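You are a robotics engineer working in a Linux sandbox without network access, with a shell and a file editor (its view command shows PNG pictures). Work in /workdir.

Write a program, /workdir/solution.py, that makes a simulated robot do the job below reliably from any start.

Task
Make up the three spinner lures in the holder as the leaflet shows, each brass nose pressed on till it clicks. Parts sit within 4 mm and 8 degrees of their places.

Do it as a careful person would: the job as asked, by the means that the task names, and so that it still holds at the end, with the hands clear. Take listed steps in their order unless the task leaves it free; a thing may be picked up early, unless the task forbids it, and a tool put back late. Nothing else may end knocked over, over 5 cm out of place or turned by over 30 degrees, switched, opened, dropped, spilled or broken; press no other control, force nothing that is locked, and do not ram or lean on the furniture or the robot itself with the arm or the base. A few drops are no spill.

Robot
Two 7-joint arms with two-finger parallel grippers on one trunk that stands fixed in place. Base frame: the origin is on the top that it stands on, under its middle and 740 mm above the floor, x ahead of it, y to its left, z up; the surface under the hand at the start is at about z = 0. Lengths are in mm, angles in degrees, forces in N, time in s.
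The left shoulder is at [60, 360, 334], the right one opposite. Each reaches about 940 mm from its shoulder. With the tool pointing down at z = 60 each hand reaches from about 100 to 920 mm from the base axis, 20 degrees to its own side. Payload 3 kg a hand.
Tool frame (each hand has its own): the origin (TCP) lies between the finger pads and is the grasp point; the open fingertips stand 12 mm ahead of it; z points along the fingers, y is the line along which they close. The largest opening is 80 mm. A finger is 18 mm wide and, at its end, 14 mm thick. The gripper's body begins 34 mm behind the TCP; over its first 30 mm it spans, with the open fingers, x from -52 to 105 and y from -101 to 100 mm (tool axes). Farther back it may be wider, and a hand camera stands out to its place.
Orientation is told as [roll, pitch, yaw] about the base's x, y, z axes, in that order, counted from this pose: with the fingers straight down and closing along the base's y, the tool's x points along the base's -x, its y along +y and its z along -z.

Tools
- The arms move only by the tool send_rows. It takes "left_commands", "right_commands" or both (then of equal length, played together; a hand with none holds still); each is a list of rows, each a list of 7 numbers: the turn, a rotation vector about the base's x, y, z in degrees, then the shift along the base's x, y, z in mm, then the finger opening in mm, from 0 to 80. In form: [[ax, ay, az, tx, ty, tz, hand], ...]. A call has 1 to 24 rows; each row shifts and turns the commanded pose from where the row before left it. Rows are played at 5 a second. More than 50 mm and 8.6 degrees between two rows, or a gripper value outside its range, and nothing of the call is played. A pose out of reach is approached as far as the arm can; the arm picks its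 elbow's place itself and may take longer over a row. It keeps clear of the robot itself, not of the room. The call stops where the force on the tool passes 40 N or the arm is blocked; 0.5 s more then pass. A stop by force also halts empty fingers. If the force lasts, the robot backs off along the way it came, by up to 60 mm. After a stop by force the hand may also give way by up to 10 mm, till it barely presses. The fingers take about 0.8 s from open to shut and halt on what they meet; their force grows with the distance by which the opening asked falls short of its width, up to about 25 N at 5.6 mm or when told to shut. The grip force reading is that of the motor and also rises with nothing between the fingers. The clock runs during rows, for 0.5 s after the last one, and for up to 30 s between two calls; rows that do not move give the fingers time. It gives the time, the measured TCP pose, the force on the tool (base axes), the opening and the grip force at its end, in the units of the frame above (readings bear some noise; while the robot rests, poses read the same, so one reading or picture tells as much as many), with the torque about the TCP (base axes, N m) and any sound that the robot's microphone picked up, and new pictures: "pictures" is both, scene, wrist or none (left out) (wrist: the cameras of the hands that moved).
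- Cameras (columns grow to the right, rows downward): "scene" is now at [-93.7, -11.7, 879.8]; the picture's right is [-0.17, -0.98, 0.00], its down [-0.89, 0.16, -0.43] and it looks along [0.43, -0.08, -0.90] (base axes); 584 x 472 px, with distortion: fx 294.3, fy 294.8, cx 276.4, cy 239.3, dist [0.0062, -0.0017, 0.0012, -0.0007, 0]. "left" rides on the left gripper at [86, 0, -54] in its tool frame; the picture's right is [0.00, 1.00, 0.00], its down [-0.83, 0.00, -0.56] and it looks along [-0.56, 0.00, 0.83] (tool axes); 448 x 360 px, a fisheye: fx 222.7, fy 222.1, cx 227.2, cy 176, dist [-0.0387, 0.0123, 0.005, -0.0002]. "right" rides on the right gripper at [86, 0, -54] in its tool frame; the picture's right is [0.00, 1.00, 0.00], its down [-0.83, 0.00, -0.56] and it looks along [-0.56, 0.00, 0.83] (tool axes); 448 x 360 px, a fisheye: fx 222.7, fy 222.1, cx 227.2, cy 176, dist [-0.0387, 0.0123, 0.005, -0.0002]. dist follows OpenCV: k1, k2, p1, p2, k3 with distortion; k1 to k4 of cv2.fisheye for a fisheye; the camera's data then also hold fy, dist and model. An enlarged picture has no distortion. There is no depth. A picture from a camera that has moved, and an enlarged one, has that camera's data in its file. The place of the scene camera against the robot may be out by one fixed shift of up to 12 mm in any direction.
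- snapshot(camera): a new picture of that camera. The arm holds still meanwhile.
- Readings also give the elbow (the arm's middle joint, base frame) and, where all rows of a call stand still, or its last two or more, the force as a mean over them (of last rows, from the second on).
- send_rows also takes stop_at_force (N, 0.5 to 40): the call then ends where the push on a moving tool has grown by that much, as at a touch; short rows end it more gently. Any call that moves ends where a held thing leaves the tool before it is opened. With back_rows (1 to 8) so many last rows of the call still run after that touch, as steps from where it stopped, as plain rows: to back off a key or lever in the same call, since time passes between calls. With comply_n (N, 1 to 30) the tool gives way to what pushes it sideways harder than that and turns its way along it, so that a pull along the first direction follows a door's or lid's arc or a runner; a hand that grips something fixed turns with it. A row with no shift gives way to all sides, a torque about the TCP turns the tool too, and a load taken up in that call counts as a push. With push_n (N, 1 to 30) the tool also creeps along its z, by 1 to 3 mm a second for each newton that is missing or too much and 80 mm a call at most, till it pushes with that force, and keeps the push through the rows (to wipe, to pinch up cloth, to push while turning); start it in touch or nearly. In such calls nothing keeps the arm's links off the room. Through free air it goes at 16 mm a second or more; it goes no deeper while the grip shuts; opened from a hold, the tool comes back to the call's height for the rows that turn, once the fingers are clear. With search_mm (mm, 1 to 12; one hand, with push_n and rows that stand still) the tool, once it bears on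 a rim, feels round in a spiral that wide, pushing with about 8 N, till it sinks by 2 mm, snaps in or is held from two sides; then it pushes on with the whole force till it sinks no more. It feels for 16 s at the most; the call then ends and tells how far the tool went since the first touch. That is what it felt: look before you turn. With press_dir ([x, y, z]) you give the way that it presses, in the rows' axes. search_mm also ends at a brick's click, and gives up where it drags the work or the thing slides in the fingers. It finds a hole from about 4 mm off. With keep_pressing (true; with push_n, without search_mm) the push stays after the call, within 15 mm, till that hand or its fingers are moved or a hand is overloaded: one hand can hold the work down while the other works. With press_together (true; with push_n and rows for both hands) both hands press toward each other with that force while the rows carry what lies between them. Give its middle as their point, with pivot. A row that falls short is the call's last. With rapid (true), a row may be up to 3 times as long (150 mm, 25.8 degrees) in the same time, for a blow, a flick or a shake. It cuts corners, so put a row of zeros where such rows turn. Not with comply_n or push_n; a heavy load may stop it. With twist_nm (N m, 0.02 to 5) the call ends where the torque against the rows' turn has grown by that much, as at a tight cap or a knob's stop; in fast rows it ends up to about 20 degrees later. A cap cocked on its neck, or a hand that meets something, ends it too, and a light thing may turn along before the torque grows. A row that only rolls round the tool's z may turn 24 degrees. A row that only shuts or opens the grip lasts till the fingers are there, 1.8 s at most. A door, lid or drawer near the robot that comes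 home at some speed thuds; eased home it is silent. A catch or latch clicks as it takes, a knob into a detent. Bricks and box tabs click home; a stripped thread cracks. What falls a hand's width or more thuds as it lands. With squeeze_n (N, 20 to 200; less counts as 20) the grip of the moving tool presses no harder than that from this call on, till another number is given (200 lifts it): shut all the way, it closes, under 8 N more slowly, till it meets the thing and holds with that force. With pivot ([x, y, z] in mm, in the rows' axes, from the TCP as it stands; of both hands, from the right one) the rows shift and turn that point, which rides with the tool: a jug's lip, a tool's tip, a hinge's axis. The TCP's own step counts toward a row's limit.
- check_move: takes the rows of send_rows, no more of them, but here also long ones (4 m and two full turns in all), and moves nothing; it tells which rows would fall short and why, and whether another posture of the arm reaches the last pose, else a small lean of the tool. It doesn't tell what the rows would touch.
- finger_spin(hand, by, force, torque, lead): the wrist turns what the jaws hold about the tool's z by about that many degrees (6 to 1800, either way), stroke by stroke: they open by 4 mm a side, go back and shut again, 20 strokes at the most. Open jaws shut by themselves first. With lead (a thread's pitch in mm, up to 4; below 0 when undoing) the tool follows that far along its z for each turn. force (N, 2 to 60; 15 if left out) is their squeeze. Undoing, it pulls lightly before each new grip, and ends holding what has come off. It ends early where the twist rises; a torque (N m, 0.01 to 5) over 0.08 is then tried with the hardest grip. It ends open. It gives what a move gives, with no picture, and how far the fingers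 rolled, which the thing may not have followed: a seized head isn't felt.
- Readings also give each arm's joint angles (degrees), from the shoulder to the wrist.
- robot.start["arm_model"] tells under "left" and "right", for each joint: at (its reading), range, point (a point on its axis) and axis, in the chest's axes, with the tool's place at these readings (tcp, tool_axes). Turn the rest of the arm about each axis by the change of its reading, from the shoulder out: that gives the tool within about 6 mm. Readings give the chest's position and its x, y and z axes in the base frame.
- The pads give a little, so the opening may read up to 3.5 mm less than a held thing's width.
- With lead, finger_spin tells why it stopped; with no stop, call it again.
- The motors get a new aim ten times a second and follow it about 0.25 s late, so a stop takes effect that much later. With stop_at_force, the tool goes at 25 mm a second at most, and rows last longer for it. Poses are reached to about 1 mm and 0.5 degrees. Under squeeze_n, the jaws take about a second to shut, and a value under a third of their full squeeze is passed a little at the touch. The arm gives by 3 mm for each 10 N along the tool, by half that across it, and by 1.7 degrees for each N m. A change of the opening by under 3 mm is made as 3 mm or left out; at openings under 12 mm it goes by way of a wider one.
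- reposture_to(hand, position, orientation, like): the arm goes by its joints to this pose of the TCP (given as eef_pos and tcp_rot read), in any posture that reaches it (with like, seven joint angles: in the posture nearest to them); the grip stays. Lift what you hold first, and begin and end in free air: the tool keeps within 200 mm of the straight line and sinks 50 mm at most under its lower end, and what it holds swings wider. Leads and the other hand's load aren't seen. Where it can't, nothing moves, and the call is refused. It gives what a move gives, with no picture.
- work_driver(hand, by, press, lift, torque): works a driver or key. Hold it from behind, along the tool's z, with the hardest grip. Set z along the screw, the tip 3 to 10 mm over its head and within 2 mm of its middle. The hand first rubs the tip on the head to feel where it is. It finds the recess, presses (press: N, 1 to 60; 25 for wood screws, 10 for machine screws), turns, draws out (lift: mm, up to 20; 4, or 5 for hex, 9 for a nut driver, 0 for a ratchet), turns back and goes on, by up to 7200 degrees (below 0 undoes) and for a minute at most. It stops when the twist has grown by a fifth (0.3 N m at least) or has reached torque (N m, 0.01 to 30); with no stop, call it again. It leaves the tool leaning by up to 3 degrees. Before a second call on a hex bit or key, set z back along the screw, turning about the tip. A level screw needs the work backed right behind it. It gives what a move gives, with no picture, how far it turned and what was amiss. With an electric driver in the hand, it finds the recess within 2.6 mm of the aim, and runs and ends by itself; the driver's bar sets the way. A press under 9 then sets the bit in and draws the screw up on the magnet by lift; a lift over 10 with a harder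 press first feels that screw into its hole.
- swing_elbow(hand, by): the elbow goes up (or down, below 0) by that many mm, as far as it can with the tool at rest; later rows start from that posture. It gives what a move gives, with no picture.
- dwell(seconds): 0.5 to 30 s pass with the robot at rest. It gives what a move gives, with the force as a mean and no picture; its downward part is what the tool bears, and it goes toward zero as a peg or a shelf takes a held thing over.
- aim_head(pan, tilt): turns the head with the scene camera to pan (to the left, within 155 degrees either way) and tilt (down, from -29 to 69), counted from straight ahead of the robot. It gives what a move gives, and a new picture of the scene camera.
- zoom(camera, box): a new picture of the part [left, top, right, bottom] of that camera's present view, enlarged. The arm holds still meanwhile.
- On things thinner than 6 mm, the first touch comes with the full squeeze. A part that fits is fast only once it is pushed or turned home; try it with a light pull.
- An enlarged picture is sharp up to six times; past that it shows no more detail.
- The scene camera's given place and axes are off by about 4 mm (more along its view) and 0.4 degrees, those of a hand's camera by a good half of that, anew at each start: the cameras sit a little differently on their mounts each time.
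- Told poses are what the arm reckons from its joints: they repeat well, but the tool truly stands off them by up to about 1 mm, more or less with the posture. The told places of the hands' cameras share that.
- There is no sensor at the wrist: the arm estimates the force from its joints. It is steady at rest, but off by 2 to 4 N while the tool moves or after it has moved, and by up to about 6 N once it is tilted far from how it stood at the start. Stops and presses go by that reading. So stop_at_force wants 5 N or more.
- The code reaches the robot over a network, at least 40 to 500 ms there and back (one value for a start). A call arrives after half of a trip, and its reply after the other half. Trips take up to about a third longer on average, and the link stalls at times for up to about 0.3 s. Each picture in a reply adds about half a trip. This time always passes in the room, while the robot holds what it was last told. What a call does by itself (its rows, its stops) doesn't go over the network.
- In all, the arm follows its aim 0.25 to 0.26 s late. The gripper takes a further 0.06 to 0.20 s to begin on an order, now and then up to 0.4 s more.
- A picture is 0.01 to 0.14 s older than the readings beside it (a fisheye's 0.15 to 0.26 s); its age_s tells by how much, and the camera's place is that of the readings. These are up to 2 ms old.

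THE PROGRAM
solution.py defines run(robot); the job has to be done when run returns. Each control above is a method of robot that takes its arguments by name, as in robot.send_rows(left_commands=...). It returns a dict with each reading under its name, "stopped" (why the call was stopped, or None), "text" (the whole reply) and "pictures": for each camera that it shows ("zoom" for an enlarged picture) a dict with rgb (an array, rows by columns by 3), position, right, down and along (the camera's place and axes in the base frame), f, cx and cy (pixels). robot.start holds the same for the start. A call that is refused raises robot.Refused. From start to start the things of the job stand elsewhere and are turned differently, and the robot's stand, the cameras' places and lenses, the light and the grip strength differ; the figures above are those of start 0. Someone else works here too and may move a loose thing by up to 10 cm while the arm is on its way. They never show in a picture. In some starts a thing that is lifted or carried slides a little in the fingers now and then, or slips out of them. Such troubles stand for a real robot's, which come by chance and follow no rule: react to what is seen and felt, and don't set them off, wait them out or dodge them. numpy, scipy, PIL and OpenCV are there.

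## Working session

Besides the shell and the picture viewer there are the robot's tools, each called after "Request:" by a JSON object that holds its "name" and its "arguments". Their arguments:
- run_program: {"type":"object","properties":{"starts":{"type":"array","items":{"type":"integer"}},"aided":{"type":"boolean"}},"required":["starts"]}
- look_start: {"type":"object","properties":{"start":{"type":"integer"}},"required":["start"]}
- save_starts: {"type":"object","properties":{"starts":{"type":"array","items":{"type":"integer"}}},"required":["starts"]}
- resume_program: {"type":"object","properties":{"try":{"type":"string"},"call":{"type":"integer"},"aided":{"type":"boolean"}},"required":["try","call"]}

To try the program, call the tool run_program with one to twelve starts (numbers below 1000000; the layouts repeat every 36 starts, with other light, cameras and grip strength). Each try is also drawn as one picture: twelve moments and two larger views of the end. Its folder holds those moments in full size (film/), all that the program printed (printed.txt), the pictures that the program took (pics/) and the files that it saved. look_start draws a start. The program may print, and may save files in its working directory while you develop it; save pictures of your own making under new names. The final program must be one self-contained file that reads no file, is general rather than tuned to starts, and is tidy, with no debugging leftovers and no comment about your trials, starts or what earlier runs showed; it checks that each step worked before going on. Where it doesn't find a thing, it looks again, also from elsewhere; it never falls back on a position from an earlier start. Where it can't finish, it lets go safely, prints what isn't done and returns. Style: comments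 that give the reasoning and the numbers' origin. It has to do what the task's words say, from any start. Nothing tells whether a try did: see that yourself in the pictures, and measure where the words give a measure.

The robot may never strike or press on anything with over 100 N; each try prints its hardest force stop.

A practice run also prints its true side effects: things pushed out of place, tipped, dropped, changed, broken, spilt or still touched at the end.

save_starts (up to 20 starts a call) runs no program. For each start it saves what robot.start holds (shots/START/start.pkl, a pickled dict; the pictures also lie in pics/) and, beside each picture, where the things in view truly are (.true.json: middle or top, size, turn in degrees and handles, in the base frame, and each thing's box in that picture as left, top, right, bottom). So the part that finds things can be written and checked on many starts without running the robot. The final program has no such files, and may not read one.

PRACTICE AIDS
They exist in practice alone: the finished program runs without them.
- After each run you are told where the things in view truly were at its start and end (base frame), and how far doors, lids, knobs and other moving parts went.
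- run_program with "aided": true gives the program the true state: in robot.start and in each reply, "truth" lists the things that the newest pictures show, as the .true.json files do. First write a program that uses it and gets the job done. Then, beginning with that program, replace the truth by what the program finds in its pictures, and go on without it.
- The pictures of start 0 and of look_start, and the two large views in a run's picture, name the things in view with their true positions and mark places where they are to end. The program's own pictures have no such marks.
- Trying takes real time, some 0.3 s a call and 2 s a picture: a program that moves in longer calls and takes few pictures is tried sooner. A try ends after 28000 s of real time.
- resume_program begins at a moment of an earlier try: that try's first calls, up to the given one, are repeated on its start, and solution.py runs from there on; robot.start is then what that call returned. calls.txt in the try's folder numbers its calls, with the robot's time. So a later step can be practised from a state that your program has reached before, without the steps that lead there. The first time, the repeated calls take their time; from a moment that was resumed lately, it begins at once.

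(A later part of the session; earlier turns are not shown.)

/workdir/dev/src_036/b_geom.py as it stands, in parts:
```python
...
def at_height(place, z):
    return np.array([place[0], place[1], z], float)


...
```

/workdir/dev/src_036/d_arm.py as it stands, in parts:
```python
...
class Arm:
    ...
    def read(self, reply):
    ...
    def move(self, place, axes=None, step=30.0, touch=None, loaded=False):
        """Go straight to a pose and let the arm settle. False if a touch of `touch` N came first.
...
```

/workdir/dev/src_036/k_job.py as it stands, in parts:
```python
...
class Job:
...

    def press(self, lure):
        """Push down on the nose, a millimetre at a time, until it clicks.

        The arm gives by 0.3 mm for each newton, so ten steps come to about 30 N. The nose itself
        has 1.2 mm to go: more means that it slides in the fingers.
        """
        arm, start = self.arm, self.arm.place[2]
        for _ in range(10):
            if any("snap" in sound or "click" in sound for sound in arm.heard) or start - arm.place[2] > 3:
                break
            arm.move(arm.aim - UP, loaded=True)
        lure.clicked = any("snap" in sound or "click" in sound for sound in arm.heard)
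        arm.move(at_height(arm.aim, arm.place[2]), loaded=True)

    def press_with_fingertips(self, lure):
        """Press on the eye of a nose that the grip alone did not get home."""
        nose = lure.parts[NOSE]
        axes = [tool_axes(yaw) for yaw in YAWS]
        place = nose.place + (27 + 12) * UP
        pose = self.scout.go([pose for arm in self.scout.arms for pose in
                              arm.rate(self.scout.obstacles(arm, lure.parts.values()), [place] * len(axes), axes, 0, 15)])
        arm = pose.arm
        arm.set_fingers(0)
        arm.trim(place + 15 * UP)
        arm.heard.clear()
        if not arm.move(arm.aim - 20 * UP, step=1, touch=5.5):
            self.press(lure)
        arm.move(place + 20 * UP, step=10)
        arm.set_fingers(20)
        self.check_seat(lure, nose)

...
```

```bash
cd /workdir && python - <<'EOF'
exec(open('/workdir/dev/ed.py').read())
s=open('src/k_job.py').read()
a=s.index('    def press(self, lure):'); b=s.index('    def press_with_fingertips')
s=s[:a]+'''    def press(self, lure):
        """Push down on the nose, a millimetre at a time, until it has clicked and been followed home.

        A push fit takes up to 30 N, and 5 mm of give in the arm are 10 N or more. The nose itself
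        has 1.2 mm to go: much more means that it slides in the fingers.
        """
        arm, start = self.arm, self.arm.place[2]
        for _ in range(20):
            arm.move(arm.aim - UP, loaded=True)
            lure.clicked = any("snap" in sound or "click" in sound for sound in arm.heard)
            if lure.clicked and arm.place[2] - arm.aim[2] > 5 or arm.force[2] > 30 or start - arm.place[2] > 3:
                break
        arm.move(at_height(arm.aim, arm.place[2]), loaded=True)

'''+s[b:]
open('src/k_job.py','w').write(s)
EOF
cat src/e_fit.py src/f_things.py src/g_bench.py
```

```text
# ---------------------------------------------------------------------------------------------
# Measuring things by their outlines
# ---------------------------------------------------------------------------------------------

def circle(radius, height, middle=(0, 0), sides=36):
    angles = np.linspace(0, 2 * np.pi, sides + 1)
    return np.c_[middle[0] + radius * np.cos(angles), middle[1] + radius * np.sin(angles), np.full(sides + 1, height)]


def lathed(*profile):
    """Points on a solid of revolution, from pairs of height and radius."""
    return np.vstack([circle(radius, height) for height, radius in profile])


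def cuboid(length, width, height):
    return np.array(list(itertools.product((-length / 2, length / 2), (-width / 2, width / 2), (0, height))), float)


@dataclass(eq=False)
class Shape:
    """A thing's form in its own frame: z along its bore, from the middle of its underside."""
    name: str
    solids: list                              # point sets; the outline of each one's hull shows
    rims: list = field(default_factory=list)  # (closed line, normal of the face it lies on)
    spacing: float = 0.7                      # of the points taken along the outline

    def __post_init__(self):
        self.points = np.vstack(self.solids or [line for line, _ in self.rims])
        core = self.solids[0] if self.solids else self.points
        self.middle = (core.min(axis=0) + core.max(axis=0)) / 2

    def edges(self, place, axes, picture, hidden=None):
        """Points on the edges that the camera sees of the thing, and the edges' directions."""
        lines, hulls = [], []
        for solid in self.solids:
            points = place + solid @ axes.T
            pixels = picture.project(points).astype(np.float32)
            corners = cv2.convexHull(pixels, returnPoints=False)[:, 0]
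            lines.append(points[np.r_[corners, corners[0]]])
            hulls.append((pixels[corners], np.linalg.norm(points.mean(axis=0) - picture.eye)))
        for line, normal in self.rims:
            points = place + line @ axes.T
            if (axes @ normal) @ unit(picture.eye - points[0]) > 0.12:
                lines.append(points)
        points, tangents = [], []
        for index, line in enumerate(lines):
            steps = np.diff(line, axis=0)
            sight = unit(line[0] - picture.eye)
            length = np.r_[0, np.cumsum(np.linalg.norm(np.cross(steps, sight), axis=1) + 1e-9)]
            marks = np.arange(self.spacing / 2, length[-1], self.spacing)
            step = np.searchsorted(length, marks) - 1
            dots = line[step] + steps[step] * ((marks - length[step]) / np.diff(length)[step])[:, None]
            shown = np.ones(len(dots), bool)
            if index < len(hulls):
                pixels = picture.project(dots)
                for hull, distance in hulls:
                    if distance < hulls[index][1]:
                        # A nearer solid covers what falls inside its outline.
                        sides, offsets = np.roll(hull, -1, axis=0) - hull, pixels[:, None] - hull
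                        shown &= (sides[:, 0] * offsets[..., 1] - sides[:, 1] * offsets[..., 0] < 0).any(axis=1)
            points.append(dots[shown])
            tangents.append(unit(steps[step[shown]]))
        points, tangents = np.vstack(points), np.vstack(tangents)
        pixels = picture.project(points)
        shown = ((pixels > 0) & (pixels < picture.rgb.shape[1::-1])).all(axis=1)
        if hidden:
            shown &= ~hidden(points, picture.eye)
        return points[shown], tangents[shown]


@dataclass(eq=False)
class Fit:
    """A shape at a pose, with the share of its edges that the pictures bear out."""
    shape: Shape
    place: np.ndarray
    axes: np.ndarray
    share: float = 0.0
    length: float = 0.0  # of the edges that ought to show
    mismatch: dict = None  # by colour: how far the thing looks from it

    @property
    def colour(self):
        return min(self.mismatch, key=self.mismatch.get)

    @property
    def evidence(self):
        # Clutter alone bears out about a third of any outline.
        return (self.share - 0.35) * self.length

    @property
    def middle(self):
        return self.place + self.axes @ self.shape.middle

    @property
    def points(self):
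        return self.place + self.shape.points @ self.axes.T

    @property
    def tilt(self):
        return np.degrees(np.arccos(np.clip(self.axes[2, 2], -1, 1)))

    def turned(self, rotation_vector):
        """The same thing turned about its middle."""
        axes = turn(rotation_vector) @ self.axes
        return replace(self, place=self.middle - axes @ self.shape.middle, axes=axes)

    def seen_from(self, place, axes):
        """The same thing told in the frame of a tool at that pose."""
        return replace(self, place=(self.place - place) @ axes, axes=axes.T @ self.axes)

    def carried(self, place, axes):
        """The reverse of seen_from."""
        return replace(self, place=place + axes @ self.place, axes=axes @ self.axes)


def edge_map(picture, blur):
    """Thinned edges as (cos, sin) of twice their direction, blurred; 1 on a clear edge."""
    maps = picture.edge_maps
    if "thin" not in maps:
        # On a log scale a black bead stands out as well as a white one.
        smooth = cv2.GaussianBlur(np.log(picture.rgb.astype(np.float32) + 20), (0, 0), 1.3)
        dx, dy = (cv2.Sobel(smooth, cv2.CV_32F, *order, scale=0.45) for order in ((1, 0), (0, 1)))
        doubled = np.dstack([(dx * dx - dy * dy).sum(axis=2), 2 * (dx * dy).sum(axis=2)])
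        power = np.linalg.norm(doubled, axis=2)
        angle = np.arctan2(doubled[..., 1], doubled[..., 0]) / 2
        rows, columns = np.indices(power.shape, np.float32)
        crest = np.ones(power.shape, bool)
        for way in (1, -1):
            crest &= power >= cv2.remap(power, columns + way * np.cos(angle), rows + way * np.sin(angle), cv2.INTER_LINEAR)
        # Steps of more than some 6 % count in full, the grain of the picture hardly at all.
        maps["thin"] = doubled * (crest / (power + 0.06 ** 2))[..., None]
    blur = round(max(blur, 0.8), 1)
    if blur not in maps:
        wide = cv2.GaussianBlur(maps["thin"], (0, 0), blur) * np.float32(blur * np.sqrt(2 * np.pi))
        maps[blur] = wide / np.maximum(np.linalg.norm(wide, axis=2, keepdims=True), 1)
    return maps[blur]


def edge_directions(picture, points, tangents):
    """What edge_map would hold at the points if the edges were there."""
    u, v = unit(picture.project(points + 0.1 * tangents) - picture.project(points)).T
    return np.stack([v * v - u * u, -2 * u * v], axis=-1)


def edges_across(picture, points, tangents, offsets):
    """Directions across the edges, and how well the picture shows each edge at the offsets."""
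    across = unit(np.cross(points - picture.eye, tangents))
    pixels = picture.project(points[:, None] + offsets[:, None] * across[:, None]).astype(np.float32)
    found = cv2.remap(edge_map(picture, 1.0), pixels[..., 0], pixels[..., 1], cv2.INTER_LINEAR)
    match = np.einsum("nok,nk->no", found, edge_directions(picture, points, tangents))
    # Only edges within some 25 degrees of the right direction count.
    return across, np.maximum(3 * match - 2 * np.linalg.norm(found, axis=2), 0)


def refine(start, pictures, shifts, turns, frame=np.eye(3), reach=1.2, hidden=None):
    """Slide a fit onto the edges in the pictures.

    `shifts` and `turns` tell how far it may be expected to lie off `start`, along and about the
    axes of `frame`; `reach` how far off an edge may be. `hidden` picks out points that are covered.
    """
    shape, middle, axes = start.shape, start.middle, start.axes
    # Unknowns: shift, turn, and a shift for each picture, as the arm's poses disagree a little.
    slack = [0.2 if len(pictures) > 1 else 0] * 3 * len(pictures)
    stiffness = 1 / np.maximum(np.r_[shifts, np.radians(turns), slack], 1e-4) ** 2
    change = np.zeros(len(stiffness))
    for scale in np.r_[np.geomspace(reach, 0.15, 11), 0.15, 0.15]:
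        normal, pull, shown = np.diag(stiffness), -stiffness * change, []
        for index, picture in enumerate(pictures):
            own = slice(6 + 3 * index, 9 + 3 * index)
            points, tangents = shape.edges(middle + change[own] - axes @ shape.middle, axes, picture, hidden)
            if len(points) == 0:
                continue
            pixel = 1 / picture.pixels_per_mm(middle)
            width = max(scale, 0.8 * pixel)
            offsets = np.arange(-int(2.5 * width / pixel + 1), int(2.5 * width / pixel + 1) + 1) * pixel
            across, found = edges_across(picture, points, tangents, offsets)
            found = found * np.exp(-0.5 * (offsets / width) ** 2)
            total = found.sum(axis=1)
            # Neighbouring points share their errors, hence the wide 3 * width.
            weight = total / (total + 0.7) / (3 * width) ** 2
            jacobian = np.zeros((len(points), len(change)))
            jacobian[:, :6], jacobian[:, own] = np.c_[across @ frame, np.cross(points - middle, across) @ frame], across
            normal += jacobian.T @ (jacobian * weight[:, None])
            pull += jacobian.T @ (weight * (found @ offsets) / (total + 1e-6))
            shown.append(found.max(axis=1))
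        step = np.linalg.solve(normal, pull) * (1.5 if scale > 0.16 else 1)
        change += step
        middle, axes = middle + frame @ step[:3], turn(np.degrees(frame @ step[3:6])) @ axes
    shown = np.concatenate(shown or [[0.0]])
    return replace(start, place=middle - axes @ shape.middle, axes=axes,
                   share=float(np.minimum(shown / 0.6, 1).mean()), length=len(shown) * shape.spacing)


def scan(guesses, pictures, shifts, blur=0.8, hidden=None):
    """Each guess moved by that one of the shifts at which its edges match best, best first."""
    results, views = [], []
    centre = guesses[0].middle
    for picture in pictures:
        per_mm = picture.pixels_per_mm(centre)
        shrink = min(1.0, 1.6 / (blur * per_mm))
        small = cv2.resize(edge_map(picture, blur * per_mm), None, fx=shrink, fy=shrink, interpolation=cv2.INTER_AREA)
        moves = np.round((picture.project(centre + shifts) - picture.project(centre)) * shrink).astype(int)
        views.append((picture, shrink, small, moves))
    for guess in guesses:
        scores, count = np.zeros(len(shifts)), 0
        for picture, shrink, small, moves in views:
            points, tangents = guess.shape.edges(guess.place, guess.axes, picture, hidden)
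            if len(points) == 0:
                continue
            pixels = np.round((picture.project(points) + 0.5) * shrink - 0.5).astype(int)
            corner = pixels.min(axis=0)
            template = np.zeros((*(np.ptp(pixels, axis=0) + 1)[::-1], 2), np.float32)
            np.add.at(template, tuple((pixels - corner).T[::-1]), edge_directions(picture, points, tangents))
            left, top = corner + moves.min(axis=0)
            size = np.ptp(moves, axis=0) + template.shape[1::-1]
            window = cv2.warpAffine(small, np.float32([[1, 0, -left], [0, 1, -top]]), tuple(map(int, size)), flags=cv2.INTER_NEAREST)
            scores += cv2.matchTemplate(window, template, cv2.TM_CCORR)[tuple((moves - moves.min(axis=0)).T[::-1])]
            count += len(points)
        best = scores.argmax()
        results.append(replace(guess, place=guess.place + shifts[best],
                               share=scores[best] / max(count, 1), length=count * guess.shape.spacing))
    return sorted(results, key=lambda fit: -fit.evidence)


def lattice(reach, step, heights=(0,)):
    """Shifts that cover a disc at each of the heights."""
    ticks = np.arange(-int(reach / step), int(reach / step) + 1) * step
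    grid = np.stack(np.meshgrid(ticks, ticks, heights), axis=-1).reshape(-1, 3).astype(float)
    return grid[np.hypot(grid[:, 0], grid[:, 1]) <= reach]


# ---------------------------------------------------------------------------------------------
# The things of the job. Their sizes were measured in close-up pictures of the hand cameras.
# ---------------------------------------------------------------------------------------------

def bore_rims(height):
    return [(circle(1.8, 0), -UP), (circle(1.8, height), UP)]


def bead(name, height, radii):
    half = list(zip(np.multiply([0, 0.07, 0.2, 0.5], height), radii))
    return Shape(name, [lathed(*half, *[(height - h, r) for h, r in half])], bore_rims(height))


def blade(way):
    outline, pitch = [(5, 2.6), (14, 4.8), (19.4, 4.0), (21.3, 1.9)], np.radians(36)
    return np.array([(way * along, way * side * half * np.cos(pitch) - way * skin * np.sin(pitch),
                      5 + side * half * np.sin(pitch) + skin * np.cos(pitch))
                     for along, half in outline for side in (-1, 1) for skin in (-0.4, 0.4)])


# A propeller's blades and a nose's eye lie along the x axis.
EYE = lathed((-0.4, 3.15), (0.4, 3.15))[:, [0, 2, 1]] + 23.7 * UP
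BIG_BEAD = bead("big bead", 14, [5.45, 6.85, 7.5, 7.8])
SMALL_BEAD = bead("small bead", 11, [4.8, 5.5, 6.05, 6.4])
PROPELLER = Shape("propeller", [lathed((0, 5), (0.4, 5.4), (9.6, 5.4), (10, 5)), blade(1), blade(-1)], bore_rims(10))
NOSE = Shape("nose", [lathed((0, 6.35), (14.1, 6.35), (18.1, 5.2), (20.8, 2.1)), EYE], [(circle(2.35, 0), -UP)])
BODY = Shape("body", [lathed((0, 4), (3.5, 6.9), (32, 6.9), (40, 5.2)), lathed((40, 1.05), (87.3, 1.05), (90, 0))])


def slab(name, length, width, height, rims=()):
    top = cuboid(length, width, height)[[1, 3, 7, 5, 1]]
    return Shape(name, [cuboid(length, width, height)], [(top, UP), *rims], spacing=2.0)


HOLDER_TOP, HOLE_PITCH, HOLE_RADIUS = 24.0, 60.0, 7.4
HOLE = Shape("hole", [], [(circle(HOLE_RADIUS, 0), UP)], spacing=1.0)
HOLES = Shape("holes", [], [(circle(HOLE_RADIUS, HOLDER_TOP, (k * HOLE_PITCH, 0)), UP) for k in (-1, 0, 1)], spacing=1.0)
HOLDER = slab("holder", 156, 48, HOLDER_TOP, HOLES.rims)
BOARD_TOP = 12.0
BOARD = slab("board", 184, 124, BOARD_TOP)
RACK = slab("rack", 160, 44, 18)
RACK_PITCH, RACK_FLOOR = 52.0, 4.0
LEVELS = np.array([0, RACK_FLOOR, BOARD_TOP, 18, HOLDER_TOP])  # of the tops that a part may rest on

# The leaflet, step by step: the part, the height at which its underside comes to sit, and its
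# colour for the holes with the yellow, the green and the blue mark.
MARKS = ("yellow", "green", "blue")
LEAFLET = [(BODY, 6.0, MARKS),
           (BIG_BEAD, 46.0, ("red", "orange", "pink")),
           (PROPELLER, 60.0, ("gold", "silver", "gold")),
           (SMALL_BEAD, 70.0, ("black", "white", "yellow")),
           (NOSE, 82.0, ("brass", "brass", "brass"))]
SEAT = {shape: seat for shape, seat, _ in LEAFLET}
PALETTE = {shape: colours for shape, _, colours in LEAFLET}
WIRE_TIP = SEAT[BODY] + 90

# Hue, saturation, and brightness over the surroundings', as the hand cameras see them.
TINTS = {"red": (1, 0.64, 1.2), "orange": (21, 0.64, 1.5), "pink": (-12, 0.35, 1.4),
         "gold": (39, 0.6, 1.15), "brass": (39, 0.6, 1.15), "silver": (30, 0.08, 1.3),
         "black": (30, 0.06, 0.45), "white": (30, 0.07, 1.5), "yellow": (46, 0.7, 1.5),
         "green": (115, 0.45, 0.6), "blue": (223, 0.54, 1.05)}
# A body's foot is sunk in its hole and its waist has black bands, so its colour is read above these.
PAINTED = {BODY: [lathed((27, 6.9), (40, 5.2))]}


# ---------------------------------------------------------------------------------------------
# The bench
# ---------------------------------------------------------------------------------------------

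def best_rectangle(image, length, width, yaws):
    """Column, row and turn of the rectangle (in pixels) that stands out most from its border."""
    reach = int(np.hypot(length, width) / 2) + 8
    x, y = np.meshgrid(*[np.arange(-reach, reach + 1.0)] * 2)
    best = []
    for yaw in yaws:
        edge = beside(block((0, 0), yaw, length, width, 0), np.dstack([x, y]))
        inner, border = edge < 0, (edge > 0) & (edge < 6)
        scores = cv2.filter2D(image, -1, (inner / inner.sum() - border / border.sum()).astype(np.float32))
        _, score, _, (column, row) = cv2.minMaxLoc(scores)
        best.append((score, column, row, yaw))
    return max(best)


def paint(image, colours):
    """1 where the image has one of the bodies' colours."""
    hue, saturation, _ = cv2.split(cv2.cvtColor(np.float32(image), cv2.COLOR_RGB2HSV))
    # Yellow lies 18 degrees of hue from the wood; nothing comes near green or blue.
    return np.float32(np.any([(np.abs(hue - TINTS[colour][0]) < (9 if colour == "yellow" else 30))
                              & (saturation > TINTS[colour][1] / 2) for colour in colours], axis=0))


def shadow(obstacle, eye, z):
    """Points that span what an obstacle hides from a camera, on the level z."""
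    x, y, cos, sin, half_length, half_width, top, rounding, bottom = obstacle
    corners = cuboid(2 * half_length, 2 * half_width, top - bottom) @ [[cos, sin, 0], [-sin, cos, 0], [0, 0, 1]]
    corners = (corners[:, None] + circle(rounding + 2, bottom, (x, y), sides=12)).reshape(-1, 3)
    corners[:, 2] = np.minimum(corners[:, 2], 0.7 * eye[2])
    return eye + (corners - eye) * (eye[2] - z) / (eye[2] - corners[:, 2:])


class Bench:
    """Where the large things stand. `inward` points at the wall, `along` runs beside it."""

    def __init__(self, robot):
        self.robot = robot
        # The robot stands on the bench at 45 degrees to the wall, its head turned to the work.
        self.side = 1 if robot.start["head pan, tilt"][0] < 0 else -1
        self.inward, self.along = heading(45 * self.side), heading(-45 * self.side)
        self.camera_error = np.zeros(6)
        self.tiles, self.boards, self.holder, self.rack, self.leaflet = [], [], None, None, None

    def spot(self, inward, along, z=0.0):
        return np.multiply.outer(inward, self.inward) + np.multiply.outer(along, self.along) + z * UP

    def photograph(self):
        """Cover the reach of both arms with enlarged pictures of the head camera."""
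        whole = Picture(self.robot.aim_head(pan=-30 * self.side, tilt=62)["pictures"]["scene"])
        boxes = [whole.box_round(self.spot(inward, along), 175) for inward in (-20, 260) for along in (20, 280, 540, 800)]
        self.tiles = [Picture(self.robot.zoom(camera="scene", box=box)["pictures"]["zoom"]) for box in boxes]

    @property
    def pictures(self):
        return [tile.corrected(self.camera_error) for tile in self.tiles]

    def uncorrected(self, place):
        """Where something that is seen at the place would be seen without the camera's correction."""
        raw, picture = self.tiles[0], self.pictures[0]
        return raw.eye + raw.axes @ picture.axes.T @ (place - picture.eye)

    def top_view(self, pictures, pitch, z, obstacles=()):
        """The pictures joined into a view from above, with the grey of the bench as 1 in each colour.

        Returns the view, where it is known, and the places of its pixels. What the obstacles hide
        is left out.
        """
        points = self.spot(*np.meshgrid(np.arange(-240, 500, pitch), np.arange(-130, 980, pitch), indexing="ij"), z)
        view, known = np.ones(points.shape, np.float32), np.zeros(points.shape[:2], bool)
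        for picture in pictures:
            colours, inside = picture.sample(points)
            colours, inside = colours + np.float32(8), inside.astype(np.uint8)
            for obstacle in obstacles:
                hidden = (shadow(obstacle, picture.eye, z) - points[0, 0]) @ np.c_[self.along, self.inward] / pitch
                cv2.fillConvexPoly(inside, cv2.convexHull(np.round(hidden).astype(np.int32)), 0)
            shared, new = (inside > 0) & known, (inside > 0) & ~known
            if new.any():
                # Each picture has an exposure of its own.
                ratios = view[shared] / colours[shared] if shared.sum() > 100 else 1 / colours[new]
                view[new] = colours[new] * np.median(ratios, axis=0)
                known |= new
        if known.any():
            view[known] /= np.median(view[known], axis=0)
        return view, known, points

    def map(self):
        """Find the leaflet, the holder, the two boards and the rack."""
        pitch = 2.0
        view, _, points = self.top_view(self.pictures, pitch, 6)
        inward = points @ self.inward
        light = cv2.blur(view.min(axis=2), (3, 3))
        wood = (view[..., 0] > 1.5 * view[..., 2]).astype(np.float32)

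        count, labels, stats, _ = cv2.connectedComponentsWithStats(((light > 1.3) & (inward > 200)).astype(np.uint8))
        paper = labels == 1 + np.argmax(stats[1:, cv2.CC_STAT_AREA]) if count > 1 else labels < 0
        if paper.sum() * pitch ** 2 < 8000:
            raise Setback("the leaflet is not to be seen")
        # Its foot is the longest side of its outline that faces the robot.
        hull = cv2.approxPolyDP(cv2.convexHull(cv2.findNonZero(paper.astype(np.uint8))), 2, True)[:, 0]
        sides = [(a, b) for a, b in zip(hull, np.roll(hull, -1, axis=0)) if b[0] > a[0]]
        a, b = (points[row, column] for column, row in max(sides, key=lambda ends: ends[1][0] - ends[0][0]))
        self.leaflet = at_height((a + b) / 2, 0), unit(b - a)
        behind = (points - self.leaflet[0]) @ self.behind_leaflet > -6

        def find(shape, image, yaws):
            length, width, _ = np.ptp(shape.points, axis=0)
            score, column, row, yaw = best_rectangle(image, length / pitch, width / pitch, yaws)
            if score < 0.15:
                raise Setback(f"the {shape.name} is not to be seen")
            direction = np.cos(np.radians(yaw)) * self.along + np.sin(np.radians(yaw)) * self.inward
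            fit = self.measure(Fit(shape, at_height(points[row, column], 0), turn(yaw_of(direction) * UP)))
            image[beside(self.outline(fit), points) < 4] = image.min()
            return fit

        if self.holder is None:
            self.holder = find(HOLDER, np.where(behind | (inward < -40), 1, np.clip(light, 1, 1.6)), range(-6, 7, 3))
        wood[behind] = 0
        self.boards = [find(BOARD, wood, range(-90, 90, 3)) for _ in range(2)]
        self.rack = find(RACK, wood, range(-90, 90, 3))

    def measure(self, guess):
        """Fit a thing that stands flat on the bench in the head camera's pictures."""
        pictures = sorted(self.pictures, key=lambda p: np.abs(p.project(guess.middle) - np.array(p.rgb.shape[1::-1]) / 2).max())[:2]
        guesses = [replace(guess, axes=turn(yaw * UP) @ guess.axes) for yaw in (-3, -1.5, 0, 1.5, 3)]
        return refine(scan(guesses, pictures, lattice(18, 1), blur=1.5)[0], pictures, (3, 3, 0), (0, 0, 2))

    @property
    def behind_leaflet(self):
        return self.side * np.cross(UP, self.leaflet[1])

    @staticmethod
    def outline(fit):
        return block(fit.place, yaw_of(fit.axes[:, 0]), *np.ptp(fit.shape.points, axis=0))

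    def ground(self, place):
        return BOARD_TOP * any(beside(self.outline(board), place) < 0 for board in self.boards)

    def robot_parts(self):
        """The wall, the foot of the head's mast with the bar that overhangs it, and the arms' bases."""
        return [block(self.spot(1050, 0), yaw_of(self.inward), 1000, 4000, 2000),
                post((0, 0), 49.5, 80), block((-15, 0), 0, 160, 42, 105, 6, bottom=76), block((-160, 0), 0, 240, 140, 130),
                post((60, 360), 95, 420), post((60, -360), 95, 420)]

    def tall_things(self):
        """All that stands up from the bench, but for the boards."""
        if self.leaflet is None:
            # Not mapped yet: keep above the leaflet's height everywhere.
            return self.robot_parts() + [block(self.spot(250, 450), yaw_of(self.along), 1000, 700, 270)]
        things = self.robot_parts() + [self.outline(self.holder), self.outline(self.rack)]
        yaw = yaw_of(self.holder.axes[:, 0])
        for x in (-30, 30):
            # The holder's four lugs, with their bolts.
            things.append(block(self.holder.place + x * self.holder.axes[:, 0], yaw, 24, 92, 4))
            things += [post(self.holder.place + self.holder.axes @ [x, y, 0], 5, 6.5) for y in (-35, 35)]
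        return things + self.tent()

    def tent(self):
        """The leaflet is a tent 420 wide, 193 deep and 265 high."""
        foot, direction = self.leaflet
        return [block(foot + 96 * self.behind_leaflet, yaw_of(direction), 430, 197 - z * 193 / 265, z + 26.5)
                for z in np.arange(0, 265, 26.5)]

    def obstacles(self):
        # The mast itself hides none of the bench from the head, which sits behind it.
        things = self.tall_things() + [post((0, 0), 22, 1200)]
        for board in self.boards:
            things.append(self.outline(board))
            things += [post(board.place + board.axes @ [x, y, 0], 2, 18) for x in (-62, 0, 62) for y in (-36, 36)]
        return things

    def patches(self, pictures, colours):
        """Places where any of the colours covers as much as half a body does, the largest first."""
        pitch = 2.0
        view, known, points = self.top_view(pictures, pitch, 20, self.robot_parts() + self.tent())
        strength = cv2.GaussianBlur(paint(view, colours) * known, (0, 0), 8 / pitch)
        peaks = (strength == cv2.dilate(strength, np.ones((21, 21)))) & (strength > 0.25)
        return points[peaks][np.argsort(-strength[peaks])]

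    def blobs(self, pictures, standing):
        """Places where something the size of a part stands out, with its strength, the plainest first.

        `standing` holds further obstacles that are to be left out of the pictures.
        """
        pitch = 1.5
        view, known, points = self.top_view(pictures, pitch, 8, self.tall_things() + standing)
        tone = np.log(cv2.GaussianBlur(view, (0, 0), 0.5))
        # What is hidden is taken for bare bench, as bright as the bench near by.
        bare = (known & (np.abs(tone[..., 0] - tone[..., 2]) < 0.15)).astype(np.float32)
        near = cv2.blur(tone * bare[..., None], (61, 61)) / (cv2.blur(bare, (61, 61))[..., None] + 1e-3)
        tone = np.where(known[..., None], tone, near)
        # Channels: brightness, and two of hue, which no shadow changes.
        tone = cv2.transform(tone, np.array([[0.6, 0.6, 0.6], [1.4, 0, -1.4], [0.8, -1.6, 0.8]]))
        # A part differs from what lies round it in every direction; the edge of a board does not.
        yaws = [*range(0, 360, 20), *(yaw_of(board.axes[:, 0]) + k for board in self.boards for k in (0, 90, 180, 270))]
        contrast = np.full(known.shape, 0.6, np.float32)
        for yaw in yaws:
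            differences = []
            for distance in (17, 30):
                column, row = distance / pitch * heading(yaw) @ np.c_[self.along, self.inward]
                step = tone - cv2.warpAffine(tone, np.float32([[1, 0, -column], [0, 1, -row]]), known.shape[::-1],
                                             borderMode=cv2.BORDER_REPLICATE)
                # Shadows take away up to about a quarter of the light.
                step[..., 0] = np.maximum(np.maximum(step[..., 0], 0), -0.7 * step[..., 0] - 0.25)
                differences.append(np.sqrt(cv2.transform(step ** 2, np.ones((1, 3)))))
            contrast = np.minimum(contrast, np.maximum(*differences))
        strength = cv2.GaussianBlur(np.maximum(contrast - 0.07, 0) * known, (0, 0), 4.5 / pitch)
        peaks = (strength == cv2.dilate(strength, np.ones((11, 11)))) & (strength > 0.05)
        return sorted(zip(strength[peaks], points[peaks]), key=lambda peak: -peak[0])
```

```bash
cd /workdir && cat src/h_know.py src/i_scout.py
```

```text
# ---------------------------------------------------------------------------------------------
# Telling the parts apart
# ---------------------------------------------------------------------------------------------

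SURE = 0.55  # a part that is there bears out 0.6 to 0.9 of its outline, clutter up to 0.45


def attitudes(shape, leaning):
    """Axes in which the shape rests on a flat top or, if `leaning`, against an edge as well."""
    # Each entry: roll about the shape's x, pitch about its y, and the yaws worth telling apart.
    if shape is PROPELLER:
        flat = [(0, 0, range(0, 180, 10)), (90, 0, range(0, 180, 10))]
        more = [(roll, pitch, range(0, 180, 10)) for roll, pitch in ((30, 0), (-30, 0))]
        more += [(roll, 18, range(0, 360, 10)) for roll in (0, 45, 90, 135)]
    elif shape is NOSE:
        flat = [(0, 0, range(0, 180, 15)), (0, 90, range(0, 360, 12))]
        more = [(0, pitch, range(0, 360, 12)) for pitch in (22, 45, 68, 112)]
    elif shape is BODY:
        flat = [(0, 0, [0])] + [(0, pitch, range(0, 360, 8)) for pitch in (30, 60, 90)]
        more = [(0, pitch, range(4, 360, 8)) for pitch in range(10, 120, 10)]
    else:
        flat = [(0, 0, [0]), (0, 90, range(0, 180, 20))]
        more = [(0, pitch, range(0, 360, 30)) for pitch in (22, 45, 68)]
    return [turn(yaw * UP) @ turn([0, pitch, 0]) @ turn([roll, 0, 0])
            for roll, pitch, yaws in flat + (more if leaning else []) for yaw in yaws]


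def recognise(pictures, place, shapes, obstacles, reach):
    """The best fit of any of the shapes with its middle within `reach` of the place, or None."""
    hidden = covered_by(obstacles, place)

    def guesses(shape, middle, leaning):
        return [Fit(shape, middle - axes @ shape.middle, axes) for axes in attitudes(shape, leaning)]

    fits = []
    for shape in shapes:
        # A part's middle may be anywhere from 5 above the bench to 7 above the holder, a body's to 20.
        middle, shifts = at_height(place, 17), lattice(reach, 1.2, range(-12, 29 if shape is BODY else 16, 3))
        shifts = shifts[~np.any([thing.holds(middle + shifts, -1) for thing in obstacles], axis=0)]
        for picture in pictures if shape is BODY else ():
            # Any straight edge bears out much of a body's outline, so its middle has to be on paint.
            painted = cv2.GaussianBlur(paint(picture.rgb, MARKS), (0, 0), 4 * picture.pixels_per_mm(place))
            shifts = shifts[map_coordinates(painted, picture.project(middle + shifts).T[::-1], order=0) > 0.4]
        rough = scan(guesses(shape, middle, False), pictures, shifts, 1.2) if len(shifts) else []
        if rough and rough[0].share > 0.2:
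            close = scan(guesses(shape, rough[0].middle, True), pictures, lattice(4, 0.8, range(-4, 5, 2)))
            upright = [guess for guess in (rough if shape is BODY else close[3:]) if guess.tilt < 1][:1]
            close = [refine(guess, pictures, (2, 2, 2), (12, 12, 12), hidden=hidden) for guess in close[:3] + upright]
            # A bead looks much the same from all sides; in doubt it stands as beads mostly do.
            fits.append(max(close, key=lambda fit: fit.share + 0.04 * (fit.tilt < 8)))
    # A straight edge can pass for a lying nose, but that nose would lie half inside something.
    fits = [fit for fit in fits if fit.share > SURE and fit.length > 30
            and not any(thing.holds(fit.middle, 2) for thing in obstacles)]
    if not fits:
        return None
    fit = max(fits, key=lambda fit: fit.evidence)
    if fit.shape not in (NOSE, BODY) and fit.tilt > 90:
        fit = fit.turned(180 * fit.axes[:, 0])  # beads and propellers are alike at both ends
    return coloured(settled(fit), pictures)


def find_standing(guesses, pictures, hidden, reach, heights=(0,), sway=1):
    """A thing that stands like a guess, give or take `sway` degrees, within `reach` and at one of the heights; or None."""
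    rough = scan(guesses, pictures, lattice(reach, 0.8, heights), hidden=hidden)[0]
    fit = refine(rough, pictures, (2, 2, min(np.ptp(heights), 2)), (sway, sway, 5), hidden=hidden)
    return coloured(fit, pictures) if fit.share > SURE and fit.length > 15 else None


def find_hole(place, pictures):
    """The rim of the holder's hole that lies within 4 mm of the place, or None."""
    hole = refine(scan([Fit(HOLE, place, np.eye(3))], pictures, lattice(4, 0.5))[0], pictures, (2, 2, 0), (0, 0, 0))
    return hole if hole.share > 0.6 else None


def settled(fit):
    """A fit that is all but upright or lying is exactly so, and rests on the nearest top."""
    for pitch in (0, 90):
        # The outline of a bead tells its tilt only to some 10 degrees.
        if abs(fit.tilt - pitch) < {BODY: 6, NOSE: 8}.get(fit.shape, 14):
            fit = fit.turned((fit.tilt - pitch) * unit(np.cross(fit.axes[:, 2], UP)))
    gaps = fit.points[:, 2].min() - LEVELS
    gap = gaps[np.abs(gaps).argmin()]
    return replace(fit, place=fit.place - gap * UP) if abs(gap) < 2.5 else fit


def tint_mismatch(rgb, surroundings, colour):
    """The squared distance from a colour, in units of what light and camera make it vary by."""
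    rgb = np.asarray(rgb) + 4.0
    chroma = rgb / rgb.max() @ np.exp(2j * np.pi / 3 * np.arange(3))
    hue, saturation, brightness = TINTS[colour]
    return (saturation * abs(chroma) * (2 * np.sin((np.angle(chroma) - np.radians(hue)) / 2) / 0.07) ** 2
            + ((abs(chroma) - saturation) / 0.1) ** 2
            + (np.log(rgb.max() / (np.max(surroundings) + 4.0) / brightness) / 0.3) ** 2)


def coloured(fit, pictures):
    inner, outer = [], []
    for picture in pictures:
        mask = np.zeros(picture.rgb.shape[:2], np.uint8)
        for solid in PAINTED.get(fit.shape, fit.shape.solids):
            pixels = picture.project(fit.place + solid @ fit.axes.T)
            cv2.fillConvexPoly(mask, cv2.convexHull(np.round(pixels).astype(np.int32)), 1)
        inner.append(picture.rgb[cv2.erode(mask, np.ones((5, 5))) > 0])
        outer.append(picture.rgb[mask == 0])
    grey = [[128, 128, 128]]  # stands in where the part lies outside the pictures
    inner, outer = (np.median(np.vstack([*pixels, grey]), axis=0) for pixels in (inner, outer))
    return replace(fit, mismatch={colour: tint_mismatch(inner, outer, colour) for colour in PALETTE[fit.shape]})


def footprints(fit):
    """Obstacles that stand for a part."""
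    if fit.shape is BODY and fit.tilt < 20:
        # As thick as the body all the way up: a thin wire would pass between the hand's balls.
        wire = 90 * fit.axes[:, 2]
        return [block(fit.place + wire / 2, yaw_of(wire), np.hypot(*wire[:2]), 0, fit.points[:, 2].max(), 7.5)]
    things = []
    for points in [fit.place + solid @ fit.axes.T for solid in fit.shape.solids] if fit.shape is BODY else [fit.points]:
        middle, (length, width), yaw = cv2.minAreaRect(points[:, :2].astype(np.float32))
        rounding = 0.4 * min(length, width)
        things.append(block(middle, yaw, length - 2 * rounding, width - 2 * rounding, points[:, 2].max(), rounding, points[:, 2].min()))
    return things


def camera_error(sightings, spread, slack, places, guess=(), views=0):
    """Solve for a camera's error (see Picture.corrected) from where things showed in its pictures.

    `sightings` holds (number of the view, picture, key, apparent place). places(unknowns) gives
    the true places by their keys, and `guess` starts those unknowns off. The error is expected to
    be as large as `spread`, and each of the `views` to be out by `slack` on its own.
    """
    def misfit(values):
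        error, unknowns, shifts = np.split(values, [6, 6 + len(guess)])
        true, shifts = places(unknowns), shifts.reshape(-1, 3)
        misses = [(picture.corrected(error).project(true[key] + shifts[view]) - picture.project(apparent))
                  / picture.pixels_per_mm(apparent) for view, picture, key, apparent in sightings]
        return np.r_[error / spread, shifts.ravel() / slack, np.ravel(misses) / (slack / 3)]

    values = least_squares(misfit, np.r_[np.zeros(6), guess, np.zeros(3 * views)], loss="soft_l1", f_scale=2.0).x
    return values[:6], values[6:6 + len(guess)]


# ---------------------------------------------------------------------------------------------
# Keeping track of where everything is
# ---------------------------------------------------------------------------------------------

@dataclass(eq=False)
class Lure:
    mark: int                                  # index into MARKS
    hole: np.ndarray                           # the middle of its rim
    parts: dict = field(default_factory=dict)  # what sits on it so far, by shape
    clicked: bool = False
    doubtful: bool = False                     # whether a part may have got onto it unseen
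    trouble: str = ""                          # why the work on it was given up

    def has(self, shape):
        return shape in self.parts and (self.clicked or shape is not NOSE)


class Scout:
    """Knows the bench and the parts on it, and takes the arms there. One arm is out at a time."""

    def __init__(self, robot):
        self.bench = Bench(robot)
        near, far = ("right", "left")[::self.bench.side]
        # Parked like this, the arms are out of each other's way and of the head camera's view.
        self.arms = [Arm(robot, far, [32, -42, 0, 135, 0, 87, 0], self.bench.spot(130, 290, 250)),
                     Arm(robot, near, [-60, -10, 0, 125, 0, 65, 0], self.bench.spot(130, 560, 250))]
        self.active = None
        self.parts, self.lures = [], []
        self.unsure = []     # obstacles for bodies that may stand about unmeasured
        self.blanks = []     # places where a close look found nothing
        self.clues = []      # places near which a part has gone missing
        self.sightings = []  # (place by a hand camera, place by the uncorrected head camera)

    def placed(self):
        return [fit for lure in self.lures for fit in lure.parts.values()]

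    def obstacles(self, arm=None, without=()):
        """All that is known to stand about and, for an arm, all else that it must keep clear of."""
        things = self.bench.obstacles()
        things += [thing for fit in self.parts + self.placed() if fit not in without for thing in footprints(fit)]
        if arm:
            other, = set(self.arms) - {arm}
            things += [*self.unsure, post(other.base, 100, 750), post(other.home_place, 120, 900)]
        return things

    def park(self):
        if self.active:
            self.active.travel(self.obstacles(self.active), self.active.home)
            self.active = None

    def go(self, poses, load=()):
        """Bring an arm above the cheapest of the poses that it finds a way to, and return that."""
        poses = [pose for pose in poses if np.isfinite(pose.cost)]
        for _ in range(min(len(poses), 6)):
            pose = min(poses, key=lambda pose: pose.price)
            if pose.arm is not self.active:
                self.park()
                self.active = pose.arm
            try:
                pose.arm.travel(self.obstacles(pose.arm), pose.posture, load)
                return pose
            except Slipped:
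                raise
            except Setback:
                pose.shun()
                poses.remove(pose)
                if "force" in (pose.arm.stopped or ""):
                    # Something that is not on the map stands here, and the next way may meet it too.
                    pose.arm.move(pose.arm.place + 60 * UP, step=10)
                    raise
        raise Setback("no arm finds a way there")

    def viewpoints(self, arm, place, yaws, tilts, distances, spread, subject=None):
        """Poses that aim the hand camera at the place, dearer the more of it is hidden from them."""
        grid = np.array(list(itertools.product(yaws, tilts, distances)), float)
        axes = np.array([tool_axes(yaw, tilt) for yaw, tilt, _ in grid])
        poses = arm.rate(self.obstacles(arm), place - axes[:, :, 2] * grid[:, 2:], axes, arm.gap,
                         shifts=[(0, y, 8) for y in np.linspace(-spread - 6, spread + 6, 5)])
        hidden, ring = covered_by(self.obstacles(without=[subject]), place), place + circle(9, 3, sides=6)[:6]
        for pose, (_, tilt, distance) in zip(poses, grid):
            if np.isfinite(pose.cost):
                eyes = [pose.place + pose.axes @ (arm.mount[0] + [0, side * spread, 0]) for side in (-1, 1)]
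                pose.cost += 0.4 * distance + 0.2 * abs(tilt) + sum(60 * hidden(ring, eye).mean() for eye in eyes)
                pose.cost += 0.04 * np.abs(pose.posture - arm.posture).sum()
        return poses

    def glance(self, place, reach, subject=None, like=None):
        """Two close pictures of a place, and the pose they were taken from.

        An arm's error changes with its posture, so what is to be gripped in the pose `like` is
        best measured from one much like it.
        """
        yaws = np.arange(0, 360, 30) + (yaw_of(like.axes[:, 1]) if like else 0)
        distances = (125, 175) if reach > 60 else (55, 85, 125, 175)  # from nearer, the fingers hide part of a wide field
        poses = [pose for arm in self.arms
                 for pose in self.viewpoints(arm, place, yaws, (-30, -15, 0, 15, 30, 45), distances, 28, subject)]
        for pose in poses if like else ():
            pose.cost += 0.25 * np.abs(pose.posture - like.posture).sum() if pose.arm is like.arm else 120
        pose = self.go(poses)
        try:
            return pose.arm.look_twice(place, reach, 28), pose
        except Setback:
            pose.shun()
            raise

    def set_up(self):
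        """Map the bench, set the cameras right on the holder and read its marks."""
        bench = self.bench
        if not bench.tiles:
            for arm in self.arms:
                arm.move(at_height(arm.place, max(arm.place[2], 400)), step=45)
                arm.set_fingers(30)
                arm.travel(bench.obstacles(), arm.home)
        self.park()
        bench.photograph()
        bench.map()
        self.unsure = [block(bench.rack.place, yaw_of(bench.rack.axes[:, 0]), 2 * RACK_PITCH, 0, WIRE_TIP, 20)]
        apparent = bench.uncorrected(at_height(bench.holder.place, HOLDER_TOP))
        pictures = [picture for arm in self.arms[::-1] for picture in self.calibrate(arm)]
        self.sightings = [(at_height(bench.holder.place, HOLDER_TOP), apparent)]
        self.correct_head()
        self.read_marks(pictures)

    def calibrate(self, arm):
        """Find a hand camera's error, and the holder's place, from views of the holes from all round."""
        holder, pictures, sightings = self.bench.holder, [], []
        middle, arm.camera_error = at_height(holder.place, HOLDER_TOP), np.zeros(6)
        for yaw in yaw_of(self.bench.inward) + np.arange(0, 360, 60):
            try:
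                self.go(self.viewpoints(arm, middle, yaw + np.array([-15, 0, 15]), (-25, -12, 0, 15, 30), (60, 90), 0))
            except Setback:
                continue
            pictures.append(arm.look(middle, 85))
            guesses = [Fit(HOLES, holder.place, turn(change * UP) @ holder.axes) for change in (-1.5, 0, 1.5)]
            row = scan(guesses, pictures[-1:], lattice(24, 1), blur=1.2)[0]
            for k in (-1, 0, 1):
                hole = find_hole(row.place + row.axes @ [k * HOLE_PITCH, 0, HOLDER_TOP], pictures[-1:])
                if hole:
                    sightings.append((len(pictures) - 1, pictures[-1], k, hole.place))
        if len(sightings) < 7:
            raise Setback(f"the {arm.side} camera does not see the holder's holes")

        def holes(pose):
            return {k: at_height(pose, HOLDER_TOP) + k * HOLE_PITCH * heading(pose[2]) for k in (-1, 0, 1)}

        # The mounts are out by some 2.5 mm and 0.25 degrees, the arm by 0.35 mm from view to view.
        arm.camera_error, pose = camera_error(sightings, np.repeat([2.5, 0.25], 3), 0.35, holes,
                                              [*holder.place[:2], yaw_of(holder.axes[:, 0])], len(pictures))
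        self.bench.holder = Fit(HOLDER, at_height(pose, 0), turn(pose[2] * UP))
        return [picture.corrected(arm.camera_error) for picture in pictures]

    def correct_head(self):
        """Set the head camera right by what the hand cameras have measured, and map the bench anew."""
        places = [place for place, _ in self.sightings]
        sightings = [(index, self.bench.tiles[0], index, apparent) for index, (_, apparent) in enumerate(self.sightings)]
        self.bench.camera_error, _ = camera_error(sightings, np.repeat([8, 0.4], 3), 1.2, lambda _: places, views=len(places))
        self.bench.map()

    def read_marks(self, pictures):
        """Each hole has a coloured mark below it, on the holder's front."""
        holder, mismatch = self.bench.holder, np.zeros((3, 3))
        holes = [holder.place + holder.axes @ [k * HOLE_PITCH, 0, HOLDER_TOP] for k in (-1, 0, 1)]
        front = -np.sign(holder.axes[:, 1] @ self.bench.inward) * holder.axes[:, 1]
        patch = 24 * front + np.array([[holder.axes @ [x, 0, z] for x in (-6, 0, 6)] for z in (-14, -12, -10)])
        for picture, (column, hole) in itertools.product(pictures, enumerate(holes)):
            colours, inside = picture.sample(hole + patch)
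            if inside.all() and unit(picture.eye - hole - patch[1, 1]) @ front > 0.2:
                rgb, surroundings = (np.median(pixels, axis=(0, 1)) for pixels in (colours, picture.rgb))
                mismatch[:, column] += [tint_mismatch(rgb, surroundings, colour) for colour in MARKS]
        if not mismatch.all():
            raise Setback("the holder's marks are not to be seen")
        self.lures = [Lure(mark, holes[column]) for mark, column in zip(*linear_sum_assignment(mismatch))]

    def inspect(self, place, shapes, subject=None, like=None, reach=14):
        """Look closely at a place, and list what is found within `reach` in place of `subject`.

        With no shapes given, the place is the foot of a standing body.
        """
        obstacles = self.obstacles(without=[subject])
        if shapes:
            # Only its wire tells which way round a body lies.
            pictures, pose = self.glance(place, reach + (60 if BODY in shapes else 22), subject, like)
            fit = recognise(pictures, place, shapes, obstacles, reach)
        else:
            pictures, pose = self.glance(place + 45 * UP, 55, subject, like)
            hidden = covered_by([self.bench.outline(self.bench.rack)], place)
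            # The rack's holes are wide enough for a body to lean by 15 degrees.
            leans = [np.zeros(3)] + [lean * heading(yaw) for lean in (9, 14) for yaw in range(0, 360, 15)]
            guesses = [Fit(BODY, place, turn(lean)) for lean in leans] + [subject] * bool(subject)
            fit = find_standing(guesses, pictures, hidden, reach, sway=2)
            fit = fit and settled(fit)
        if fit is None:
            pose.shun()  # so that a second look comes from elsewhere
        self.parts = [part for part in self.parts if part is not subject
                      and not (fit and level_distance(part.middle, fit.middle) < 8)] + [fit] * bool(fit)
        self.count_bodies()
        return fit

    def remeasure(self, part, like=None):
        standing = part.shape is BODY and part.tilt < 20
        fit = self.inspect(*((part.place, []) if standing else (part.middle, [part.shape])), part, like)
        if fit is None:
            if standing:
                self.unsure.append(post(part.place, 30, WIRE_TIP))
            self.clues.append(part.middle)
            raise Setback(f"the {part.shape.name} is no longer where it was")
        return fit

    def lose(self, shape, place):
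        """Note that a part has got away at the place. A body may land upright, even on the holder."""
        self.clues.append(place)
        if shape is BODY:
            self.unsure.append(post(place, 100, HOLDER_TOP + 95))

    def lacking(self, shape):
        """The lures that still wait for such a part."""
        return [lure for lure in self.lures if shape not in lure.parts]

    def missing(self):
        return [shape for shape in SEAT if sum(part.shape is shape for part in self.parts) < len(self.lacking(shape))]

    def count_bodies(self):
        if BODY not in self.missing():
            self.unsure = []

    def take_stock(self):
        """Measure the bodies in the rack, then whatever stands out in the head camera's pictures."""
        rack = self.bench.rack
        slots = [rack.place + rack.axes @ [k * RACK_PITCH, 0, RACK_FLOOR] for k in (-1, 0, 1)]
        slots = [slot for slot in slots if all(level_distance(slot, part.place) > 12 for part in self.parts)]
        self.unsure += [post(slot, 25, WIRE_TIP) for slot in slots if BODY in self.missing()]
        for slot in slots:
            if BODY in self.missing():
                self.inspect(slot, [])
        self.follow(self.bench.pictures)

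    def follow_colours(self, pictures):
        """A body outside the rack is too large and too streaky for a blob, but its colour gives it away."""
        known = [part.colour for part in self.parts if part.shape is BODY]
        colours = [MARKS[lure.mark] for lure in self.lacking(BODY) if MARKS[lure.mark] not in known]
        others = [part for part in self.parts if part.shape is not BODY]
        for place in self.bench.patches(pictures, colours)[:3] if BODY in self.missing() else ():
            if BODY in self.missing() and all(level_distance(place, part.middle) > 12 for part in others):
                with suppress(Setback):
                    self.inspect(place, [BODY], reach=26)

    def follow(self, pictures, from_head=True):
        """Inspect the blobs in the pictures that no known part explains, until nothing is missing."""
        self.follow_colours(pictures)
        standing = [thing for fit in self.parts + self.placed() if fit.points[:, 2].max() > 45 for thing in footprints(fit)]
        leads = [(strength - 0.2 * sum(level_distance(place, blank) < 10 for blank in self.blanks), place)
                 for strength, place in self.bench.blobs(pictures, standing)]
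        # Blobs over 0.3 are parts, and are taken in one pass along the bench; weaker ones may be.
        for strength, place in sorted(leads, key=lambda lead: (-min(lead[0], 0.3), lead[1] @ self.bench.along)):
            if strength < 0 or self.missing() in ([], [BODY]):
                break
            if any(beside(thing, place) < 6 for part in self.parts for thing in footprints(part)):
                continue
            try:
                fit = self.inspect(place, [shape for shape in SEAT if shape is not BODY])
            except Setback:
                fit = None
            if fit is None:
                self.blanks.append(place)
            elif from_head:
                self.sightings.append((fit.middle, self.bench.uncorrected(place)))

    def survey(self):
        self.park()
        self.bench.photograph()
        self.bench.map()
        self.take_stock()

    def sweep(self, places):
        """Search round the places with the hand cameras, which see what is hidden from the head."""
        for place in places:
            if not self.missing():
                break
            with suppress(Setback):
                pose = self.go([pose for arm in self.arms for pose in
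                                self.viewpoints(arm, at_height(place, 8), range(0, 360, 45), (-25, 0, 20, 40), (200,), 0)])
                self.follow([pose.arm.look(at_height(place, 8), 135)], from_head=False)

    def search_near(self):
        clues, self.clues = self.clues, []
        self.sweep(clues[::-1])

    def search_hiding_places(self):
        """Look under the mast's bar and behind the holder and the rack, then on top of these two."""
        stands = self.bench.holder, self.bench.rack
        self.sweep([(58, 0), (0, -65 * self.bench.side)] + [stand.place + y * stand.axes[:, 1] for stand in stands for y in (-33, 33)])
        for stand, x in itertools.product(stands, (-60, -20, 20, 60)):
            if self.missing():
                with suppress(Setback):
                    self.inspect(stand.place + stand.axes @ [x, 0, 26], self.missing(), reach=28)

    def search_everywhere(self):
        self.sweep([self.bench.spot(inward, along) for along in (400, 200, 600, 0, 800) for inward in (100, -100, 300)])

    def search(self, wanting):
        """Look further and further afield for as long as wanting() holds."""
        for stage in (self.search_near, self.survey, self.search_hiding_places, self.search_everywhere):
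            if wanting():
                stage()

    def choices(self, shape, lure):
        """The known parts of that shape that have the lure's colour, the one seen last first."""
        wanted = [PALETTE[shape][other.mark] for other in self.lacking(shape)]
        parts = [part for part in self.parts[::-1] if part.shape is shape]
        mismatch = np.reshape([part.mismatch[colour] for part in parts for colour in wanted], (len(parts), len(wanted)))
        colours = [part.colour for part in parts]
        if len(parts) >= len(wanted):
            # In a full set, the best sharing out is safer than one part's own best match.
            for row, column in zip(*linear_sum_assignment(mismatch)):
                colours[row] = wanted[column] if mismatch[row, column] < 20 else colours[row]
        return [part for part, colour in zip(parts, colours) if colour == PALETTE[shape][lure.mark]]

    def find(self, shape, lure):
        """The part of that shape for the lure. It is searched for if need be."""
        def wanting():
            return not self.choices(shape, lure)

        for part in [part for part in self.parts if part.shape is shape and shape not in self.missing()]:
            if wanting():
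                self.remeasure(part)  # its colour may have been misread
        self.search(lambda: self.unsure or wanting())
        self.unsure = []
        if wanting():
            raise Hopeless(f"the {PALETTE[shape][lure.mark]} {shape.name} is nowhere to be seen")
        return self.choices(shape, lure)[0]
```

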